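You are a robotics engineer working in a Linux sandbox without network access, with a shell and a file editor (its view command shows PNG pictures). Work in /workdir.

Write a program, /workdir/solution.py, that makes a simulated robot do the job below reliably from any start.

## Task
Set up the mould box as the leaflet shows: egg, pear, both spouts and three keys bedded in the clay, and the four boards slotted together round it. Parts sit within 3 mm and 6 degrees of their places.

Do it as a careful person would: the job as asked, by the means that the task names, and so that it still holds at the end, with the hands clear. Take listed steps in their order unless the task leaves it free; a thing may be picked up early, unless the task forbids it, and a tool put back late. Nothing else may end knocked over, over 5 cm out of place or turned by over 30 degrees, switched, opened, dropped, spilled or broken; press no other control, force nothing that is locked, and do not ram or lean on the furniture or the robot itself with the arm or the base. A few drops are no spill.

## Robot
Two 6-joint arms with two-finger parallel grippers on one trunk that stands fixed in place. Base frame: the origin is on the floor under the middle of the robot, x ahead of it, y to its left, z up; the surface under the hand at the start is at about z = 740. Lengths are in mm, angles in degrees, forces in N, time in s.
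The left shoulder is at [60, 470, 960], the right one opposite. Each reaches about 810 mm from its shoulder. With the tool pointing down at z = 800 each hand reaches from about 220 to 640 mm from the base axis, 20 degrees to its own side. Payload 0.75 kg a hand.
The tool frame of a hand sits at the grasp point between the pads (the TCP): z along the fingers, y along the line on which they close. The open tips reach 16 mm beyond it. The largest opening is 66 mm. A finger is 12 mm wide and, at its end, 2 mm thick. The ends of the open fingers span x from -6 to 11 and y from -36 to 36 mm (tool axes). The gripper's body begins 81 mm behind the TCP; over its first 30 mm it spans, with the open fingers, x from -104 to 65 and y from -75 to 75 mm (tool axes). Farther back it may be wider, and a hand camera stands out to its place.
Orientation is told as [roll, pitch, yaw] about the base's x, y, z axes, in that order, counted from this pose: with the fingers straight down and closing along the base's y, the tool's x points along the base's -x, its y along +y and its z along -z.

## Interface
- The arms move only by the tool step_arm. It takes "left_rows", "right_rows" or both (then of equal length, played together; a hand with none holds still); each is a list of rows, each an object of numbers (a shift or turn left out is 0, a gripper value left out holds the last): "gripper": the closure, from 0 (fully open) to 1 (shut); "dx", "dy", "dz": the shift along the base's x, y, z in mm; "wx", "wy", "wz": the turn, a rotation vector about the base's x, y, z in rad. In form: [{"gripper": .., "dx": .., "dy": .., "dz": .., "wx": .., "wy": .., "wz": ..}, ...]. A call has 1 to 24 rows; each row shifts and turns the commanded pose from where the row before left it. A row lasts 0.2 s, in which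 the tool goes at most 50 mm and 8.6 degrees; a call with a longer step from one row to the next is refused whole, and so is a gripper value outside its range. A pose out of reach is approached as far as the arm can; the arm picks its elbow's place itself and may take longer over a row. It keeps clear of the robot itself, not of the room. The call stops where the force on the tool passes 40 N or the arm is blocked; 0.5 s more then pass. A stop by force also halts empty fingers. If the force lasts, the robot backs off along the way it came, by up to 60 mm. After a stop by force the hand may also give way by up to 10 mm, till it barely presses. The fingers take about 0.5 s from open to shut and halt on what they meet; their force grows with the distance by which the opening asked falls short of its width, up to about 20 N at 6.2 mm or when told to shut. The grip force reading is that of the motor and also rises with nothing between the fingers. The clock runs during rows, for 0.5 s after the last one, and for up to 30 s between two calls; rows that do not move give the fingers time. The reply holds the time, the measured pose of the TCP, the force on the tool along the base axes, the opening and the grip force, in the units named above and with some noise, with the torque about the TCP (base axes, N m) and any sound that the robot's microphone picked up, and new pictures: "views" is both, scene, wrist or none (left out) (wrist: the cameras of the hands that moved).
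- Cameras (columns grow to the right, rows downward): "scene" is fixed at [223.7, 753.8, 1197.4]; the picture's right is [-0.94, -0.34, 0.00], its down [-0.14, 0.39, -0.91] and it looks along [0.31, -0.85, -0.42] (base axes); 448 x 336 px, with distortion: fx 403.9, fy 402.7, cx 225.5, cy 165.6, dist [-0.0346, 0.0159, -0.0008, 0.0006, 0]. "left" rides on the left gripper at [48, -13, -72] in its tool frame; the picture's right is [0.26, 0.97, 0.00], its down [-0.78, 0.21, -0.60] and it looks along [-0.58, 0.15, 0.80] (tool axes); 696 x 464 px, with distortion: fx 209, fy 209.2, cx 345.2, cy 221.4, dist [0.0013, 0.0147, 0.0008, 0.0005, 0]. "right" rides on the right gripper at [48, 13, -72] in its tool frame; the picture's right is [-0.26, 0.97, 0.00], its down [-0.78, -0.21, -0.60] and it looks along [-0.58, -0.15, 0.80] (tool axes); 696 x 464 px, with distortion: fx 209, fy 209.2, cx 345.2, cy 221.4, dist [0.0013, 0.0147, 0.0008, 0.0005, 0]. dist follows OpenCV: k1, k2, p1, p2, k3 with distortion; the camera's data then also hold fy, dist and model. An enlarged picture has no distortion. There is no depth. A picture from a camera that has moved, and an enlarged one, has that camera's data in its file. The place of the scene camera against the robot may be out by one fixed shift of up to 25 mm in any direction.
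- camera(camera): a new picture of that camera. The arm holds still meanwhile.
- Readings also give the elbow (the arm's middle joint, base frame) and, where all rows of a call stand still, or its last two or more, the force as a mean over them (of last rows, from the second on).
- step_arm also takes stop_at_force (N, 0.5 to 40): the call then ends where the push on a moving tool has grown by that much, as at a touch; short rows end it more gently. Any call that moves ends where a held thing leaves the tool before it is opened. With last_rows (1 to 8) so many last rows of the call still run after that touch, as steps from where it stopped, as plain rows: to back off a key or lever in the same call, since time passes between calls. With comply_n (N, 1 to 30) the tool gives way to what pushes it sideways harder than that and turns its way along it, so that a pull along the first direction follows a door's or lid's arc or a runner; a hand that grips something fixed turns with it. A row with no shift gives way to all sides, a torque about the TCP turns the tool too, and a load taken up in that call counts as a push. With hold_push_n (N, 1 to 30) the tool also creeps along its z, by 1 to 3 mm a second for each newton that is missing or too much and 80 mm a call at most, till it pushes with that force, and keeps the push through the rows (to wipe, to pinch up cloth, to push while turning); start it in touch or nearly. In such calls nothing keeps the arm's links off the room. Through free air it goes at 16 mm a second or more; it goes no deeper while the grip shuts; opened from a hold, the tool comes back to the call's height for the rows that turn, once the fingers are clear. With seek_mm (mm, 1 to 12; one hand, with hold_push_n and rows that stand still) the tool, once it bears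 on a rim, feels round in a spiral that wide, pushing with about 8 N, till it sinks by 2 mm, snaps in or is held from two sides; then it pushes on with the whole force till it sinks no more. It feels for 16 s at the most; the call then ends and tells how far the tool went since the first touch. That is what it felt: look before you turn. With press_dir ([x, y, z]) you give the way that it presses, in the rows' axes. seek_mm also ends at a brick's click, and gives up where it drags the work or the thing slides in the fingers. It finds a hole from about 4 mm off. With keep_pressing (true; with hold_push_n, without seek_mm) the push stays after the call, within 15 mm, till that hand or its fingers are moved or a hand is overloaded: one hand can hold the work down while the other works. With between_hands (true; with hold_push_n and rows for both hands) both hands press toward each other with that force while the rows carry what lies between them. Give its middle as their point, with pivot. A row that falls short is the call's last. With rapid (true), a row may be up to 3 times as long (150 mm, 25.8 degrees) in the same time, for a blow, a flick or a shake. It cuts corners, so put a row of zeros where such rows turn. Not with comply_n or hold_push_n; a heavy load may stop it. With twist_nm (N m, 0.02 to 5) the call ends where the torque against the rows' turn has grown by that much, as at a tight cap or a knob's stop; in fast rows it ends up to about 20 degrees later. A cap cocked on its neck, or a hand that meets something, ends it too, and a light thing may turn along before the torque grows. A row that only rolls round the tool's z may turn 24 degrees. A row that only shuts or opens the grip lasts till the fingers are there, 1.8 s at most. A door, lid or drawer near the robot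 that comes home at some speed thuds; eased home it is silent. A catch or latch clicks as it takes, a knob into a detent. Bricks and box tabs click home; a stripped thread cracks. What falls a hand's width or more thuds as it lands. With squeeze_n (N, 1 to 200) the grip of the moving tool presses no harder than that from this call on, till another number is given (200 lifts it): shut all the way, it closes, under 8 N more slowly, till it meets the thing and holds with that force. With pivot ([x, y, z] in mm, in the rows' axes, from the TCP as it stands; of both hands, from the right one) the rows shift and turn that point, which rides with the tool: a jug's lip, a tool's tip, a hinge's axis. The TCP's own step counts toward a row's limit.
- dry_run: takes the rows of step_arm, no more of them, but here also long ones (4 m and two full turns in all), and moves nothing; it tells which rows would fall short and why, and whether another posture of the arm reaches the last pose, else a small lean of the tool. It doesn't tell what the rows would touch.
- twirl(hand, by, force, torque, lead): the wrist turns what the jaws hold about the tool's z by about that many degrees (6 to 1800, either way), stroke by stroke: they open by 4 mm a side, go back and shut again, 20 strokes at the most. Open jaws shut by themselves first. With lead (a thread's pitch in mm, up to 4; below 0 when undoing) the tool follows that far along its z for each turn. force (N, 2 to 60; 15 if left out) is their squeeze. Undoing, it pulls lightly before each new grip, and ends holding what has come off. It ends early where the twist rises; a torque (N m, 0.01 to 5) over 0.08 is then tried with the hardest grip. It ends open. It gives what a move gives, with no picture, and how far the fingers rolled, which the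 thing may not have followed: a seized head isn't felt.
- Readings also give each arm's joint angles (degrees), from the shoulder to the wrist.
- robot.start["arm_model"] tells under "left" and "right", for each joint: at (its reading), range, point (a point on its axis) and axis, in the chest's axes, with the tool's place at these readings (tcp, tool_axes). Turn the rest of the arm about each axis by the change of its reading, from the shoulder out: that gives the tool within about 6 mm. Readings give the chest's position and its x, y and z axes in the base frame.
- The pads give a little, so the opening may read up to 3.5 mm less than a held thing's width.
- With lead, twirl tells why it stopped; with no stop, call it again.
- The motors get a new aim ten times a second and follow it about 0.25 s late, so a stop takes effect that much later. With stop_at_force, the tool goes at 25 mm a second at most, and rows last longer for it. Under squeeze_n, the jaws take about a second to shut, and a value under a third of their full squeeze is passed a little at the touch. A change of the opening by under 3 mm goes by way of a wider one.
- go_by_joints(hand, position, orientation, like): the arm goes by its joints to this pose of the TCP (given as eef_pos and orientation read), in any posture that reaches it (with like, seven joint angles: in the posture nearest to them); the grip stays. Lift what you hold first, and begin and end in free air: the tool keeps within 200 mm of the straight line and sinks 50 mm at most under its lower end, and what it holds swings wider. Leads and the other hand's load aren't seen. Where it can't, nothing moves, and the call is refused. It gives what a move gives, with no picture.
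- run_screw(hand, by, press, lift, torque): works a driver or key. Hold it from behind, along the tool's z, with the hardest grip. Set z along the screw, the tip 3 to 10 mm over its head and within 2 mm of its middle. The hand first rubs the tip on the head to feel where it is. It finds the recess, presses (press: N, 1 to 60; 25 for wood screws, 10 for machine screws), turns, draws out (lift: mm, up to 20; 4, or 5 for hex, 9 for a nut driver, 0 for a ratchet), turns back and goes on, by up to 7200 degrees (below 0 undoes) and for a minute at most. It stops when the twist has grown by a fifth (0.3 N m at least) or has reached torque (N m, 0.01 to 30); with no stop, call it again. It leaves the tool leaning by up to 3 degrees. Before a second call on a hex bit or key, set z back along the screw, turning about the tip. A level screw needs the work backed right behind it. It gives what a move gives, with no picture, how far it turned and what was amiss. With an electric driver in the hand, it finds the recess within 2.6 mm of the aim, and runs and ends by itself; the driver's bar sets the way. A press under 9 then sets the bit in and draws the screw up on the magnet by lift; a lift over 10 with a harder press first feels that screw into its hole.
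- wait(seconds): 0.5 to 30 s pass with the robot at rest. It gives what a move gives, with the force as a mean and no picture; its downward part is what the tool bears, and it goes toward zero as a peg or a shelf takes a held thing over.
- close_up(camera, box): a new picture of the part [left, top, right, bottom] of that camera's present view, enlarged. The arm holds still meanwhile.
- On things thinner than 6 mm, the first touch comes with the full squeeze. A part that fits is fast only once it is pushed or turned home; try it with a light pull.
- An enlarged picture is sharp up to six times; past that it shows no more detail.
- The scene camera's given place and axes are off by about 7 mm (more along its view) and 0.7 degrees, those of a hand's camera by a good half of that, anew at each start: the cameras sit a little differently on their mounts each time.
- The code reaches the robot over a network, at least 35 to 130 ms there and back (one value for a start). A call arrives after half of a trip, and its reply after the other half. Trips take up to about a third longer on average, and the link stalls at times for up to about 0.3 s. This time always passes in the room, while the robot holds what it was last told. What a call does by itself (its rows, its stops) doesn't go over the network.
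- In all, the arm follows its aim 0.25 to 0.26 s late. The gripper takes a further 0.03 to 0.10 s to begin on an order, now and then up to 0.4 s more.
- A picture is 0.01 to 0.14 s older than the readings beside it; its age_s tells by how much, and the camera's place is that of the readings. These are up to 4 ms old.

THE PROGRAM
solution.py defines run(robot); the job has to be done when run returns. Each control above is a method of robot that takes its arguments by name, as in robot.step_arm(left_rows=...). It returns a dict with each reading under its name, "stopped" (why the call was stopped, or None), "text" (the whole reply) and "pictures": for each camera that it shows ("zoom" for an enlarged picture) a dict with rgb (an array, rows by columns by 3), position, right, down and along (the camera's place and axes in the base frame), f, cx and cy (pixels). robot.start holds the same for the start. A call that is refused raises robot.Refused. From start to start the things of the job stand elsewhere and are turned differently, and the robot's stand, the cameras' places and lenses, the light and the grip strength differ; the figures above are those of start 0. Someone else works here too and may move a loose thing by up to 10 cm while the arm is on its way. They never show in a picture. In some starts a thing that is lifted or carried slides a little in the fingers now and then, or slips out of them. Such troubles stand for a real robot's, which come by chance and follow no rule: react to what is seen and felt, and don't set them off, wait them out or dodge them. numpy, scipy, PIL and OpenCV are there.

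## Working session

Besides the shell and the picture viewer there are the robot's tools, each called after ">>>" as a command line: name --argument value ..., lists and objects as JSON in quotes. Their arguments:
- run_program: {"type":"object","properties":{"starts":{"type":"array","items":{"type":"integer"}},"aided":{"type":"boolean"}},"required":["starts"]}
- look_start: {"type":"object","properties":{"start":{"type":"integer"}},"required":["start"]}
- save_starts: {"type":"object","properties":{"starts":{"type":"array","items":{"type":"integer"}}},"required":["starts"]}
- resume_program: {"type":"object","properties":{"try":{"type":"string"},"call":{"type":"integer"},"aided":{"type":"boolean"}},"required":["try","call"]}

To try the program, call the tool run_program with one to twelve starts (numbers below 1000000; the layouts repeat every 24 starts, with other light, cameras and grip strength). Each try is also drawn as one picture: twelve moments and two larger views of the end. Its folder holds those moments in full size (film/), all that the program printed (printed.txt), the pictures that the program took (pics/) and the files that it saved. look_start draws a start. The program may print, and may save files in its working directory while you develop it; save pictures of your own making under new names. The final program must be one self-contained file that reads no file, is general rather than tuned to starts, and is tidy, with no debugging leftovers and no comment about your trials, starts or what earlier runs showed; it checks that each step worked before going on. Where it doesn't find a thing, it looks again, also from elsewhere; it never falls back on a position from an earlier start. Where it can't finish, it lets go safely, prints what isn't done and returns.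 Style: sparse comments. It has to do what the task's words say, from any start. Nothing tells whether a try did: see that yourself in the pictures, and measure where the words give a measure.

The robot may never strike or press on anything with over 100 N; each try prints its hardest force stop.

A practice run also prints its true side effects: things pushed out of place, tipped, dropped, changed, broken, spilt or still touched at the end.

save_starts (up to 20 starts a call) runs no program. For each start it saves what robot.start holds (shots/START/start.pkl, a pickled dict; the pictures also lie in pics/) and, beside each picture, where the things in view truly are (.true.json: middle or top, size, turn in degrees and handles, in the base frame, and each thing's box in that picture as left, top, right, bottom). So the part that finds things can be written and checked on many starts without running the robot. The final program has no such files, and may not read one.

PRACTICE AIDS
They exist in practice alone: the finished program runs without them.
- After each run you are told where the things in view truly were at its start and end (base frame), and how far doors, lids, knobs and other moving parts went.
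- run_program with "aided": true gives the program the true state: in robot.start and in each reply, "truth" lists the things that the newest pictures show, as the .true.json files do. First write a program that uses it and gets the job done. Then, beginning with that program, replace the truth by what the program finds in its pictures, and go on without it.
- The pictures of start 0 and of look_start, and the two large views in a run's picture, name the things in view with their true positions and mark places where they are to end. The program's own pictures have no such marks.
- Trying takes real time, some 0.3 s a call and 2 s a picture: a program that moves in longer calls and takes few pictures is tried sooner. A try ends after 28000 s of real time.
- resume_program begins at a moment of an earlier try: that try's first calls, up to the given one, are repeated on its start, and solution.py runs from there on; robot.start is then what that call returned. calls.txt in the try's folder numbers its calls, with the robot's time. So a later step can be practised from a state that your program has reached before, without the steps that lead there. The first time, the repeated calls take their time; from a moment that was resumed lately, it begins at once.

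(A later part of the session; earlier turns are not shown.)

```bash
cd /workdir; cat runs/017_start15/log.txt | sed -n '22,200p' | cut -c1-210 | grep -v checkpoint | head -130
```

```text
 72   136 === plan 0 egg right cost 3.17 1 at [ 406.4 -379.6  775.2] lean 19 to -34 camx -124
 74   141 part egg 0.99 152.96 [ 403.2 -387.5  763. ] 61.32 16.46
 74   141 refit egg [ 403.2 -387.5  763. ]
 76   146 arrive True [ 0.8 -0.5 -0.2] way [-1.  1. -1. -1. -1.  1.] trim [0.0, 0.0, 0.0, 0.0, 0.0, 0.0]
 80   152 held egg 1 0.97 145.34 gap 38.00 at [ 8.  -0.4 12. ] axis [-0.97, 0.017, -0.244] shift [ 0.2 -0.3  0.6 -0.1  0.1 -1. ] one [ 0. -0. -0.] 0.42
 80   152 delivery 2.77 station 0 raised 8.00 at [415.4 -54.4 795.7] lean 14 to -8 camx -1
 83   158 mould right 0.78 1344.62 [ 0.7 -0.3  0.8 -0.   0.1  0.1]
 85   158 mould scene 0.88 1869.51 [-2.4 -7.9 -4.6 -0.7 -0.7  0. ]
 85   158 held egg 2 0.84 266.49 gap 38.00 at [ 9.3 -1.3 12.3] axis [-0.96, 0.025, -0.277] shift [ 1.3 -0.8  0.2 -0.3 -2.  -0.6] one [-0.1  0.  -0.1] 0.59
 88   166 arrive True [-1.9 -2.  -1.6] [ 0.1  0.9 -0.4] [-0.3 -0.3  1.2] way [ 1.  1.  1. -1. -1.  1.] trim [-0.1, 0.01, -0.44, 0.03, 0.11, -0.01]
 89   166 mould right 0.88 1190.87 [ 0.6  0.   0.9 -0.   0.1  0. ]
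 90   166 mould scene 0.86 1418.97 [ 1.8 -0.4  0.5 -0.   0.6  0. ]
 90   166 held egg 2 0.80 282.69 gap 38.00 at [ 9.  -1.4 13. ] axis [-0.96, 0.015, -0.281] shift [-0.4 -0.2  0.6 -0.1 -0.2  0.6] one [ 0.  -0.1  0.8] 0.69
 91   169 lower True miss (array([-0.2, -0.2,  0.4]), np.float64(0.7282458160101242)) [-0.8 -1.2 -0.6] F [ 1.2 -0.1  0. ]
 95   173 mould right 0.95 1763.42 [ 0.6 -0.4  0.8  0.1  0.1  0. ]
 97   173 mould scene 0.87 1512.09 [ 0.8  0.   0.8 -0.1 -0.   0. ]
 97   173 set egg True 0.84 off [-0.3 -0.3  1.3] turn 1.5 2
 97   173 === plan 1 pear right cost 3.70 1 at [ 674.1 -351.   774.5] lean 19 to 19 camx 103
101   186 part pear 1.00 172.15 [ 676.5 -335.   760.4] -84.19 17.45
101   186 refit pear [ 676.5 -335.   760.4]
104   192 arrive True [1.  2.  2.4] [-1.   0.1 -0.4] way [ 1.  1. -1.  1. -1.  1.] trim [-0.16, 0.31, -0.27, -0.04, 0.58, -0.08]
108   198 held pear 1 0.75 142.17 gap 40.30 at [14.   0.3 15.3] axis [-0.943, -0.0, -0.333] shift [-0.8  0.3 -0.1  0.1  1.5  0.1] one [ 0.3 -0.3 -0.5] 2.89
108   198 delivery 2.96 station 0 raised 8.00 at [410.5   5.6 795.8] lean 20 to 5 camx -1
112   211 mould right 0.83 1004.96 [ 0.1  0.1  0.9 -0.2  0.1  0. ]
114   211 mould scene 0.85 1547.45 [ 0.6 -0.4  0.8  0.1  0.1  0. ]
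114   211 held pear 2 0.72 267.50 gap 40.30 at [13.6 -1.4 15.6] axis [-0.929, 0.004, -0.371] shift [-0.3 -1.7 -0.2 -0.5 -2.3 -0.4] one [ 0.2 -0.2  0.8] 1.15
118   220 arrive True [-0.7 -0.8 -1.6] [-1.4  0.3 -0.8] [ 0.8 -0.1  0.5] [-0.5 -0.1 -0.1] way [ 1.  1.  1. -1. -1.  1.] trim [-0.12, -0.12, -0.16, 0.12, -0.07, -0.0]
119   220 mould right 0.91 891.08 [ 0.1  0.1  0.9 -0.1  0.1  0. ]
120   220 mould scene 0.86 1480.79 [ 0.1  0.1  0.9 -0.2  0.1 -0. ]
120   220 held pear 2 0.82 267.37 gap 40.30 at [14.  -1.6 15.9] axis [-0.925, 0.0, -0.379] shift [ 0.5 -0.3  0.2 -0.1 -0.5  0.2] one [ 0.  -0.1  0.8] 0.42
121   222 lower True miss (array([ 0.1,  0.1, -0.2]), np.float64(0.5626179587361197)) [-0.7 -0.6 -0.9] F [-0.8 -1.6  1.7]
125   226 mould right 0.96 1313.54 [ 0.1  0.1  0.7 -0.1  0.1 -0. ]
127   226 mould scene 0.88 1427.27 [ 0.8  0.1  0.7 -0.1  0.1  0. ]
127   226 set pear True 0.93 off [ 0.  -0.2  1.3] turn 3.1 2
127   226 === plan 2 spout right cost 1.93 1 at [ 468.9 -291.3  788.5] lean 4 to -90 camx -169
130   236 part spout 1.00 115.85 [ 465.3 -292.5  777.1] 10.69 -0.43
130   236 refit spout [ 465.3 -292.5  777.1]
133   242 arrive True [-2.2 -0.3 -2.6] [ 0.4 -0.1 -0.5] way [-1.  1.  1. -1. -1.  1.] trim [-0.09, -0.15, -0.33, 0.0, 0.11, 0.1]
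137   248 held spout 1 0.86 90.56 gap 21.30 at [ 3.6  0.1 12.6] axis [-1.0, -0.007, -0.004] shift [ 0.1  0.1 -1.3 -0.  -0.4  0.6] one [-0.  0.  0.] 0.22
137   248 delivery 1.37 station 0 raised 6.00 at [381.4 -53.6 798.6] lean 2 to -83 camx -0
140   256 mould right 0.82 796.65 [ 0.4 -0.9  1.4  0.   0.3  0.1]
142   256 mould scene 0.84 1379.75 [-0.8  0.2  1.  -0.1  0.2 -0. ]
142   256 held spout 2 0.92 173.81 gap 21.30 at [ 4.5 -1.1 12.9] axis [-1.0, 0.004, -0.014] shift [ 0.9 -1.2  0.3 -0.1 -0.6 -0.6] one [ 0.2 -0.   0.6] 0.61
146   265 arrive True [-2.6 -0.6 -2.1] [1.2 1.  0.8] [-0.8 -1.  -0.1] [ 0.2 -0.  -0.6] way [ 1.  1.  1. -1. -1.  1.] trim [-0.21, 0.22, -0.7, 0.15, 0.46, -0.01]
147   265 mould right 0.94 623.91 [ 0.6 -1.   1.6  0.   0.4  0.2]
148   265 mould scene 0.84 1326.49 [ 0.7 -1.   1.3 -0.   0.3  0.1]
148   265 held spout 2 0.93 172.21 gap 21.30 at [ 4.9 -1.3 13.1] axis [-1.0, 0.004, -0.012] shift [ 0.4 -0.2  0.2 -0.   0.2  0. ] one [ 0.3 -0.1  0.8] 0.08
149   267 lower True miss (array([ 0.6, -0.1, -1. ]), np.float64(0.2261385275171911)) [-1.5 -0.7 -2.4] F [-2.7 -2.2  0.7]
153   271 mould right 0.93 1239.04 [ 0.8 -1.2  1.1 -0.1  0.2  0. ]
155   271 mould scene 0.85 1379.44 [ 0.7 -1.   1.6  0.1  0.3  0.2]
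155   271 set spout False 0.27 off [-1.1  1.3 -3.9] turn 3.5 2
155   271 === plan 3 spout right cost 2.69 1 at [ 489.5 -399.6  788. ] lean 4 to -92 camx -170
158   280 part spout 1.00 114.92 [ 485.2 -401.7  777.1] 10.68 -0.33
158   280 refit spout [ 485.2 -401.7  777.1]
161   286 arrive True [-3.1  0.1 -1.4] [0.2 0.5 0.2] way [-1.  1.  1. -1. -1.  1.] trim [0.0, 0.16, -0.61, -0.23, 0.2, 0.3]
165   292 held spout 1 0.83 90.86 gap 21.30 at [ 3.7  0.4 11.3] axis [-0.999, -0.026, -0.028] shift [ 0.2  0.4 -1.2  0.  -1.5  1.5] one [-0.   0.1  0.1] 0.72
165   292 delivery 2.35 station 0 raised 8.00 at [381.7   5.  797.1] lean 7 to 75 camx 1
168   301 mould right 0.76 666.85 [-0.2 -0.3  1.2  0.1  0.   0.2]
170   301 mould scene 0.85 1415.69 [ 0.8 -1.3  1.1 -0.1  0.2 -0. ]
170   301 held spout 2 0.90 167.68 gap 21.30 at [ 4.  -1.2 11.7] axis [-0.999, -0.024, -0.046] shift [ 0.3 -1.7  0.5 -0.5 -1.1 -0.2] one [ 0.3 -0.1  0.6] 0.11
172   306 arrive True [-3.3  0.9 -1.8] [ 0.5 -0.2 -0.1] way [ 1.  1.  1.  1. -1. -1.] trim [-0.31, -0.0, -0.34, -0.06, 0.19, -0.09]
173   306 mould right 0.93 530.18 [-0.4 -0.4  1.2  0.1  0.1  0.1]
174   306 mould scene 0.84 1397.03 [-0.  -0.3  1.1  0.1  0.   0.1]
174   306 held spout 2 0.88 164.93 gap 21.30 at [ 4.1 -1.1 12.2] axis [-0.999, -0.037, -0.037] shift [0.1 0.1 0.5 0.  0.5 0.8] one [ 0.3 -0.2  0.6] 0.56
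175   308 lower True miss (array([ 0.6, -0.1, -0.4]), np.float64(1.1097665200397546)) [ 1.6 -0.5  0.6] F [-5.8 -5.7  0.9]
179   312 mould right 0.96 1085.38 [-0.1 -0.8  1.  -0.   0.2  0. ]
181   312 mould scene 0.83 1362.03 [-0.5 -0.3  1.2  0.1  0.   0.2]
181   312 set spout False 0.28 off [-2.3  0.2 -4.4] turn 0.8 2
181   312 === plan 4 key right cost 1.74 1 at [ 553.  -185.9  764.8] lean 25 to 68 camx 68
185   327 part key 0.95 63.54 [ 555.2 -179.5  754.6] 21.23 89.92
185   327 refit key [ 555.2 -179.5  754.6]
188   333 arrive True [-0.4  2.6  1.9] [-0.6 -1.3 -0.8] way [ 1.  1. -1.  1. -1. -1.] trim [-0.29, 0.38, -0.49, -0.34, 0.82, 0.28]
192   339 held key 1 0.99 58.74 gap 17.50 at [ 4.1 -0.4 10.4] axis [0.425, -0.003, -0.905] shift [-0.  -0.4 -2.6  0.2 -0.4 -0.1] one [ 0.  -0.   0.1] 0.24
192   339 delivery 4.84 station 0 raised 4.00 at [471.   21.4 796.7] lean 25 to 66 camx 65
194   342 mould right 0.91 613.47 [-0.7  0.1  1.2 -0.  -0.2  0. ]
196   342 mould scene 0.84 1392.71 [ 0.1 -0.9  1.   0.   0.2  0.1]
196   342 held key 2 0.87 124.16 gap 17.50 at [ 3.5 -0.6 11.8] axis [0.341, -0.006, -0.94] shift [-0.4 -0.2  1.5 -0.1  5.3 -0.2] one [ 0.2 -0.   1.6] 2.91
200   351 arrive False [-3.6  0.4 -4.4] [ 1.3 -0.8  2.3] [-2.3  0.5 -1.5] [1.4 1.5 2.3] way [ 1.  1.  1.  1. -1. -1.] trim [-0.3, 0.28, -0.88, -0.1, 0.78, -0.08]
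201   351 mould right 0.96 578.45 [-0.4  0.2  1.4 -0.1 -0.2  0. ]
202   351 mould scene 0.84 1394.92 [-0.5  0.1  1.1 -0.  -0.2  0. ]
202   351 held key 2 0.91 129.55 gap 17.50 at [ 3.5 -0.9 11.5] axis [0.333, 0.001, -0.943] shift [-0.  -0.3 -0.3  0.3  0.5  0.4] one [-0.  -0.1  0.1] 2.92
206   360 arrive False [-1.5 -2.1 -5.1] [0.  0.6 1.9] [0.9 0.4 3.7] [-2.4 -0.8 -4.8] way [ 1.  1.  1.  1. -1. -1.] trim [-0.43, 0.35, -1.72, 0.03, 0.88, -0.27]
207   360 mould right 0.99 615.79 [-0.1  0.4  1.3 -0.  -0.1 -0. ]
208   360 mould scene 0.82 1399.40 [-0.5  0.2  1.4 -0.  -0.1  0. ]
208   360 held key 2 0.96 123.39 gap 17.50 at [ 3.7 -1.1 11.7] axis [0.301, 0.028, -0.953] shift [ 0.2 -0.3  0.2  1.1  1.9  1.5] one [ 0.2 -0.   0.5] 2.45
212   369 arrive True [1.7 1.6 3.9] [-0.4  0.1 -0.8] [ 0.5 -0.5  0.2] [-0.4  0.  -0.7] way [ 1.  1.  1.  1. -1. -1.] trim [-0.35, 0.31, -1.08, -0.06, 0.74, 0.13]
213   369 mould right 0.97 631.60 [-0.1  0.2  1.5 -0.1 -0.1 -0.1]
214   369 mould scene 0.82 1369.27 [-0.4  0.5  1.4 -0.  -0.1  0. ]
214   369 held key 2 0.91 130.44 gap 17.50 at [ 3.6 -0.5 11.7] axis [0.308, 0.015, -0.951] shift [-0.   0.6 -0.1 -0.6 -0.4 -0.6] one [ 0.2 -0.   0.6] 2.57
216   372 lower True miss (array([-0.2, -0.2, -0.9]), np.float64(0.8983383674002395)) [0.7 0.5 1.5] [1.  0.8 2.3] F [-0.2 -0.2  4.2]
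220   377 mould right 0.90 1509.52 [-0.1  0.1  0.9 -0.1 -0.2  0. ]
222   377 mould scene 0.82 1362.98 [ 0.   0.1  1.4 -0.  -0.  -0.1]
222   377 set key False 0.96 off [ 0.3 -0.7  1.9] turn 5.9 2
222   377 === plan 5 key right cost 2.73 1 at [ 645.9 -156.3  764. ] lean 34 to 44 camx 44
224   381 part key 0.85 71.26 [ 651.7 -149.8  754.2] 44.15 89.94
224   381 refit key [ 651.  -150.9  756.3]
227   387 arrive True [-1.4  2.   0.5] [ 0.3 -0.4  0.3] way [ 1.  1. -1. -1.  1.  1.] trim [-0.32, 0.43, -0.94, 0.22, 1.13, -0.32]
231   393 held key 1 0.93 52.00 gap 17.50 at [ 3.4 -1.  15. ] axis [0.527, 0.046, -0.848] shift [ 0.2 -1.   0.   1.4  2.8  2.7] one [ 0. -0. -0.] 1.46
231   393 delivery 1.41 station 0 raised 4.00 at [472.  -89.8 800. ] lean 32 to 79 camx 84
233   396 mould right 0.83 1257.82 [-0.2 -0.2  1.4 -0.   0.2 -0.1]
235   396 mould scene 0.86 1032.40 [ 0.5  0.4  0.9 -0.5 -0.5  0.1]
235   396 held key 2 1.00 49.91 gap 17.50 at [ 3.4 -0.5 14.3] axis [0.52, 0.086, -0.85] shift [-0.1  0.5 -0.7  0.9  0.3  2.9] one [-0.   0.1 -0.3] 1.70
239   405 arrive True [-4.7 -0.1 -3.4] [0.6 0.3 1. ] [ 1.  -0.1  0.3] [-0.4 -0.2  0.2] way [ 1.  1.  1.  1. -1. -1.] trim [-0.22, 0.24, -1.08, -0.96, 1.01, 1.01]
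240   405 mould right 0.80 1222.17 [ 0.   0.2  1.2 -0.1  0.1 -0. ]
241   405 mould scene 0.88 976.07 [-0.2 -0.2  1.5 -0.1  0.2 -0.1]
241   405 held key 2 0.98 57.00 gap 17.50 at [ 2.9 -0.7 16. ] axis [0.522, 0.09, -0.848] shift [-0.5 -0.2  1.7  0.2 -0.1  0.2] one [-0.   0.  -0.4] 0.27
242   407 lower False miss (array([-0.1, -0. , -1.4]), np.float64(0.5050023490607585)) [-0.4 -0.2  0.2] [0.5 0.1 5. ] F [-3.2 -5.   8.5]
244   408 mould right 0.82 1211.06 [-0.1 -0.1  1.2 -0.1  0.2 -0. ]
246   408 mould scene 0.88 988.30 [ 0.   0.1  1.2 -0.1  0.1  0. ]
246   408 held key 2 0.95 58.00 gap 17.50 at [ 3.2 -0.2 15.2] axis [0.536, 0.103, -0.838] shift [ 0.3  0.5 -0.7  0.2 -1.1  1. ] one [-0.4  0.4 -2.1] 4.01
247   411 arrive True [-0.2 -0.1 -0.3] way [ 1.  1.  1.  1. -1. -1.] trim [-0.22, 0.24, -1.08, -0.96, 1.01, 1.01]
248   411 mould right 0.81 1215.31 [ 0.1 -0.2  1.3 -0.1  0.1 -0. ]
249   411 mould scene 0.89 965.85 [ 0.  -0.1  1.2 -0.1  0.2 -0.1]
249   411 held key 2 0.96 57.20 gap 17.50 at [ 3.1 -0.5 16.3] axis [0.528, 0.099, -0.843] shift [-0.1 -0.3  1.1 -0.   0.6 -0.3] one [ 0.   0.  -0.1] 0.50
250   413 lower False miss (array([-0.3,  0.2, -1.4]), np.float64(0.5988671620084398)) [-0.2 -0.1 -0.3] [0.5 0.2 4.6] F [ -9.8 -10.9   8. ]
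252   415 mould right 0.82 1226.97 [ 0.  -0.2  1.  -0.1  0.2 -0. ]
254   415 mould scene 0.88 985.73 [ 0.1 -0.2  1.3 -0.1  0.1 -0. ]
254   415 held key 2 0.95 53.11 gap 17.50 at [ 3.2 -0.1 15.6] axis [0.536, 0.113, -0.837] shift [ 0.1  0.4 -0.7  0.2 -0.7  1.1] one [ 0.1  0.1 -0.1] 0.76
258   424 arrive False [-1.5 -0.1 -1.7] [1.4 1.1 2.5] [-1.1 -1.2 -2. ] [0.6 0.  2.2] way [ 1.  1.  1.  1. -1. -1.] trim [-0.18, 0.38, -1.15, -1.11, 0.81, 1.1]
259   424 mould right 0.81 1232.35 [-0.2 -0.3  1.1 -0.1  0.1 -0. ]
260   424 mould scene 0.88 970.53 [-0.  -0.2  1.  -0.1  0.1 -0. ]
260   424 held key 2 0.99 57.57 gap 17.50 at [ 2.8 -0.5 16.2] axis [0.537, 0.098, -0.838] shift [-0.3 -0.3  0.7 -0.3  0.1 -1.1] one [ 0.   0.1 -0.4] 0.94
262   427 lower True miss (array([0.3, 0.4, 1.5]), np.float64(1.306385118955022)) [-0.2 -0.2 -0.1] [-0.  -0.   2.5] F [-7.6 -6.4  7.1]
266   431 mould right 0.87 1603.85 [-0.9 -0.3  0.2 -0.2 -0.1 -0.1]
268   431 mould scene 0.88 1153.03 [-1.  -0.5  1.3  0.3 -0.1 -0. ]
268   431 set key False 0.85 off [0.2 0.  3.8] turn 4.3 2
268   431 TROUBLE no key was found
275   448 part key 1.00 62.74 [ 641.7 -437.   754.3] 7.58 89.76
275   448 === plan 6 key right cost 0.27 1 at [ 637.3 -439.4  767.7] lean 10 to 28 camx 28
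277   453 part key 1.00 62.51 [ 641.8 -437.3  755.7] -158.77 89.86
```

```bash
cd /workdir; ls; wc -l dev/*.py; ls runs | tail -8
```

```text
dev
grid.py
pics
runs
shots
solution.py
start0
tab.py
v
     6 dev/an_fine.py
    58 dev/base0.py
     9 dev/build.py
     3 dev/cal.py
    39 dev/expA.py
    78 dev/exp_cal.py
    20 dev/exp_grip.py
    18 dev/exp_rep.py
    36 dev/exp_survey.py
    22 dev/gripview.py
    95 dev/harness.py
    26 dev/kin0.py
     6 dev/lay.py
    29 dev/lib.py
   135 dev/p1_math.py
   140 dev/p2_shapes.py
    37 dev/p2a_colour.py
   161 dev/p3_fit.py
   156 dev/p4_things.py
   115 dev/p5_plan.py
   198 dev/p6_arm.py
   109 dev/p7_find.py
   304 dev/p8_world.py
   220 dev/p9_job.py
    20 dev/plot.py
    18 dev/plotlay.py
    37 dev/t_board.py
    39 dev/t_bundle.py
    20 dev/t_col.py
    38 dev/t_col2.py
    17 dev/t_find.py
    36 dev/t_finger.py
    39 dev/t_kin.py
     3 dev/t_kin2.py
    23 dev/t_mould.py
    10 dev/t_mould2.py
    27 dev/t_parts.py
    26 dev/t_plan.py
    19 dev/t_prof.py
    14 dev/x_all.py
    23 dev/x_survey.py
  2429 total
014_start5
014_start7
014_start9
015_start8
016_start0
016_start17
017_start15
017_start7
```

```bash
cd /workdir/dev; cat p1_math.py p2a_colour.py p2_shapes.py
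```

```text
import functools
import itertools

import cv2
import numpy as np
from scipy.optimize import least_squares
from scipy.spatial import ConvexHull
from scipy.spatial.transform import Rotation

DEG = np.pi / 180
X, Y, Z = np.eye(3)
HANDS = ("left", "right")
TABLE = 740.0


class Trouble(Exception):
    """A step did not work."""


# ---------------------------------------------------------------- geometry

def norm(v):
    return np.linalg.norm(v, axis=-1)


def unit(v):
    v = np.asarray(v, float)
    return v / np.maximum(norm(v), 1e-12)[..., None]


def rot(vector):
    return cv2.Rodrigues(np.asarray(vector, float))[0]


def rotvec(R):
    return Rotation.from_matrix(R[:3, :3]).as_rotvec()


def frame(p=(0, 0, 0), R=np.eye(3)):
    T = np.eye(4)
    T[:3, :3], T[:3, 3] = R, p
    return T


def flat(x, y, yaw, z=TABLE):
    return frame((x, y, z), rot(Z * yaw))


def inv(T):
    return frame(-T[:3, :3].T @ T[:3, 3], T[:3, :3].T)


def apply(T, points):
    return np.asarray(points, float) @ T[:3, :3].T + T[:3, 3]


def nudge(six):
    return frame(six[:3], rot(six[3:]))


def as_six(T):
    return np.r_[T[:3, 3], rotvec(T)]


def shifted(T, by):
    return frame(T[:3, 3] + by, T[:3, :3])


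def heading(v):
    return np.arctan2(v[1], v[0])


def angle(a, b):
    return np.arccos(np.clip(unit(a) @ unit(b), -1, 1))


def wrap(a, period=2 * np.pi):
    return (a + period / 2) % period - period / 2


def turn_onto(a, b):
    return rot(unit(np.cross(a, b)) * angle(a, b))


def blend(A, B, t):
    turn = rotvec(B[:3, :3] @ A[:3, :3].T)
    return frame(A[:3, 3] + t * (B[:3, 3] - A[:3, 3]), rot(turn * t) @ A[:3, :3])


def hand_axes(yaw, lean=0.0, toward=0.0):
    """Tool axes: fingers down at this yaw, then tipped by lean toward a heading."""
    tip = rot(lean * np.array([np.sin(toward), -np.cos(toward), 0]))
    return tip @ rot(Z * yaw) @ np.diag([-1.0, 1, -1])


# -------------------------------------------------------------- kinematics

SHOULDER = {"left": np.array([60.0, 470, 960]), "right": np.array([60.0, -470, 960])}
UPPER_ARM = np.array([60.0, 0, 300])
FOREARM, HAND = 300.0, 199.5
JOINT_LOW = np.array([-170, -100, 5, -170, -100, -170]) * DEG
JOINT_HIGH = np.array([170, 68.5, 170, 170, 122, 170]) * DEG


def forward(hand, q):
    """The tool's frame, and each joint's axis and a point on it."""
    R, axes, points, p = np.eye(3), [], [], SHOULDER[hand]
    links = (0 * Z, UPPER_ARM, FOREARM * Z, 0 * Z, 0 * Z, HAND * Z)
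    for value, axis, link in zip(q, (Z, Y, Y, Z, Y, Z), links):
        axes.append(R @ axis)
        points.append(p)
        R = R @ rot(axis * value)
        p = p + R @ link
    return frame(p, R), np.array(axes), np.array(points)


def inverse(hand, T):
    """Joints (elbow up) for one frame or a stack, and the wrist's distance from the shoulder."""
    R = T[..., :3, :3]
    w = T[..., :3, 3] - HAND * R[..., 2] - SHOULDER[hand]
    span, upper, crank = norm(w), norm(UPPER_ARM), np.arctan2(UPPER_ARM[0], UPPER_ARM[2])
    q0 = np.arctan2(w[..., 1], w[..., 0])
    q1 = np.arctan2(norm(w[..., :2]), w[..., 2]) - crank - np.arccos(
        np.clip((upper**2 + span**2 - FOREARM**2) / (2 * upper * span), -1, 1))
    q2 = crank + np.arccos(np.clip((span**2 - upper**2 - FOREARM**2) / (2 * upper * FOREARM), -1, 1))
    c0, s0, c, s = np.cos(q0), np.sin(q0), np.cos(q1 + q2), np.sin(q1 + q2)
    fore = np.stack([np.stack(row, -1) for row in ((c0 * c, s0 * c, -s), (-s0, c0, 0 * s), (c0 * s, s0 * s, c))], -2)
    M = fore @ R
    return np.stack([q0, q1, q2, np.arctan2(M[..., 1, 2], M[..., 0, 2]), np.arccos(np.clip(M[..., 2, 2], -1, 1)),
                     np.arctan2(M[..., 2, 1], -M[..., 2, 0])], -1), span


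def jacobian(hand, q, point):
    _, axes, points = forward(hand, q)
    return np.vstack([np.cross(axes, point - points).T, axes.T])


# ------------------------------------------------------------------ colours

# For warmth, greenness and brightness: from, to, and how softly the range ends.
COLOURS = {
    "clay": ((0.36, 0.85, 0.1), (-0.3, -0.02, 0.05), (30, 999, 12)),
    "wood": ((0.27, 0.72, 0.08), (0.02, 0.28, 0.05), (35, 999, 12)),
    "slate": ((-0.09, 0.09, 0.06), (-0.12, 0.07, 0.06), (45, 999, 15)),
    "white": ((-0.13, 0.17, 0.06), (-0.08, 0.15, 0.06), (85, 999, 20)),
    "red": ((0.6, 9, 0.15), (-9, -0.42, 0.08), (35, 999, 12)),
    "yellow": ((0.88, 9, 0.12), (0.32, 9, 0.08), (45, 999, 15)),
    "green": ((-0.18, 0.2, 0.1), (0.54, 9, 0.07), (22, 999, 10)),
    "table": ((-0.08, 0.1, 0.06), (0.22, 0.43, 0.05), (35, 999, 12)),
    "black": ((-0.2, 0.25, 0.1), (-0.2, 0.14, 0.08), (0, 85, 25)),
}
MATERIALS = list(COLOURS)


def tones(rgb):
    """Warmth and greenness, which shade and exposure hardly change, and brightness."""
    r, g, b = np.moveaxis(np.log(np.maximum(rgb, 0) + 8) + 0.2 * (rgb / 255)**4, -1, 0)
    return np.stack([r - b, 2 * g - r - b, rgb.max(-1)], -1)


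def colour_cast(rgb):
    """A camera's cast, from the green table top in its picture."""
    found = tones(cv2.blur(np.float32(rgb), (5, 5))[::3, ::3].reshape(-1, 3))
    table = found[(found[:, 1] > 0.22) & (found[:, 1] < 0.5) & (abs(found[:, 0]) < 0.3) & (found[:, 2] > 70)]
    if len(table) < 300:
        return np.zeros(3)
    return np.array([np.median(table[:, 0]), 0.7 * (np.percentile(table[:, 1], 70) - 0.36), 0])


def likeness(found, material):
    low, high, soft = np.float32(COLOURS[material]).T
    return (1 + ((np.maximum(np.maximum(low - found, found - high), 0) / soft)**2).sum(-1))**-1.5


# ------------------------------------------------------------------ shapes

BORDER, CREASE, RIM = range(3)


def corners(x, y, z):
    return np.array(list(itertools.product(x, y, z)), float)


def hull(points):
    """Outward planes of a convex piece."""
    planes = ConvexHull(points).equations
    return planes[np.unique(np.round(planes, 3) + 0.0, axis=0, return_index=True)[1]]


def depth_outside(planes, points):
    return (points @ planes[:, :-1].T + planes[:, -1]).max(-1)


def along_line(a, b, spacing):
    count = max(1, int(round(norm(b - a) / spacing)))
    return a + np.outer((np.arange(count) + 0.5) / count, b - a)


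class Faceted:
    """A body known by its straight edges and the convex pieces that it is made of."""

    def __init__(self):
        self.rows, self.pieces, self.tips = [], [], []

    def edge(self, a, b, face, other, material, spacing=4.0, rim=False):
        a, b = np.array(a, float), np.array(b, float)
        for p in along_line(a, b, spacing):
            self.rows.append(np.r_[p, unit(b - a), face, other, MATERIALS.index(material), rim, spacing])

    def piece(self, points):
        self.pieces.append(hull(points))
        self.tips += list(points)

    def prism(self, polygon, axes, low, high, material, spacing=4.0, skip=lambda p: False):
        """Edges of an anticlockwise polygon, drawn out along the third of the axes."""
        u, v, w = axes
        ring = [a * u + b * v for a, b in polygon]
        sides = [unit(np.cross(b - a, np.cross(u, v))) for a, b in zip(ring, ring[1:] + ring[:1])]
        for i, (a, b) in enumerate(zip(ring, ring[1:] + ring[:1])):
            for level, cap in ((low, -w), (high, w)):
                if not skip((a + b) / 2 + level * w):
                    self.edge(a + level * w, b + level * w, cap, sides[i], material, spacing)
            if angle(sides[i - 1], sides[i]) > 20 * DEG:
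                self.edge(a + low * w, a + high * w, sides[i - 1], sides[i], material, spacing)

    def convex(self, points, material, spacing=4.0):
        self.piece(points)
        planes = self.pieces[-1]
        on = abs(points @ planes[:, :3].T + planes[:, 3]) < 0.02
        for i, j in itertools.combinations(range(len(planes)), 2):
            ends = points[on[:, i] & on[:, j]]
            if len(ends) == 2:
                self.edge(*ends, planes[i, :3], planes[j, :3], material, spacing)

    def hollow(self, path, level, material, spacing=3.0):
        """The rim of a hollow in a top face, running anticlockwise."""
        path = [np.r_[p, level] for p in path]
        for a, b in zip(path, path[1:]):
            self.edge(a, b, Z, unit(np.cross(Z, b - a)), material, spacing, rim=True)

    def include(self, other, pose):
        R = pose[:3, :3]
        for row in other.rows:
            self.rows.append(np.r_[apply(pose, row[:3]), (row[3:12].reshape(3, 3) @ R.T).ravel(), row[12:]])
        self.pieces += [np.c_[p[:, :3] @ R.T, p[:, 3] - p[:, :3] @ R.T @ pose[:3, 3]] for p in other.pieces]
        self.tips += list(apply(pose, other.tips))
        return self

    def edges(self):
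        return np.array(self.rows)

    def size(self):
        return norm(np.array(self.tips)).max()

    def distance(self, points):
        return np.min([depth_outside(planes, points) for planes in self.pieces], 0)

    def outline(self, eye):
        e = self.edges
        points, view = e[:, :3], unit(e[:, :3] - eye)
        first, second = -(view * e[:, 6:9]).sum(1), -(view * e[:, 9:12]).sum(1)
        rim, across = e[:, 13] > 0, np.cross(e[:, 3:6], view)
        outward = np.where(rim[:, None], -e[:, 9:12], e[:, 6:9] + e[:, 9:12])
        kind = np.where(rim, RIM, np.where(np.minimum(first, second) > 0.04, CREASE, BORDER))
        keep = (np.where(rim, first, np.maximum(first, second)) > 0.1) & (norm(across) > 0.25)
        normals = unit(across) * np.sign((across * outward).sum(1))[:, None]
        return points[keep], normals[keep], e[keep, 12].astype(int), kind[keep], (e[:, 14] * norm(across))[keep]


class Turned:
    """A body of revolution about z, from its profile of (z, radius) corners."""

    def __init__(self, profile, material, cuts=()):
        self.profile, self.material = np.array(profile, float), MATERIALS.index(material)
        steps = np.diff(self.profile, axis=0)
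        slopes = np.arctan2(-steps[:, 1], steps[:, 0])
        path = []
        for i, slope in enumerate(slopes):
            path += [(*p, slope) for p in along_line(self.profile[i], self.profile[i + 1], 2.0)]
            if i + 1 < len(slopes) and slopes[i + 1] > slope + 0.3:
                path += [(*self.profile[i + 1], s) for s in np.linspace(slope, slopes[i + 1], 6)]
        z, r, slope = np.array(path).T[:, :, None]
        turn = np.linspace(0, 2 * np.pi, 41)
        self.points = np.stack([r * np.cos(turn), r * np.sin(turn), z + 0 * turn], -1)
        self.normals = np.stack([np.cos(slope) * np.cos(turn), np.cos(slope) * np.sin(turn), np.sin(slope) + 0 * turn], -1)
        ring = np.arange(12) * np.pi / 6
        rings = np.array([(r * np.cos(t), r * np.sin(t), z) for z, r in self.profile for t in ring])
        bounds = [-99, *cuts, 99]
        self.pieces = [hull(rings[(rings[:, 2] >= a) & (rings[:, 2] <= b)]) for a, b in zip(bounds, bounds[1:])]
        self.tips, self.size = rings, norm(rings).max()
        self.section = hull(np.r_[self.profile, self.profile * [1, -1]])

    def radius(self, z):
        return np.interp(z, *self.profile.T)

    def distance(self, points):
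        return depth_outside(self.section, np.stack([points[..., 2], norm(points[..., :2])], -1))

    def outline(self, eye):
        facing = (unit(self.points - eye) * self.normals).sum(-1)
        both = np.concatenate([self.points, self.normals], -1)
        found = []
        for a, b in ((np.s_[:-1, :-1], np.s_[1:, :-1]), (np.s_[:, :-1], np.s_[:, 1:])):
            crossing = facing[a] * facing[b] < 0
            t = (facing[a][crossing] / (facing[a] - facing[b])[crossing])[:, None]
            found.append(both[a][crossing] * (1 - t) + both[b][crossing] * t)
        found = np.concatenate(found)
        points, normals = found[:, :3], unit(found[:, 3:])
        crowd = (norm(points[:, None] - points) < 3).sum(1)
        return points, normals, np.full(len(points), self.material), np.full(len(points), BORDER), 6.0 / crowd
```

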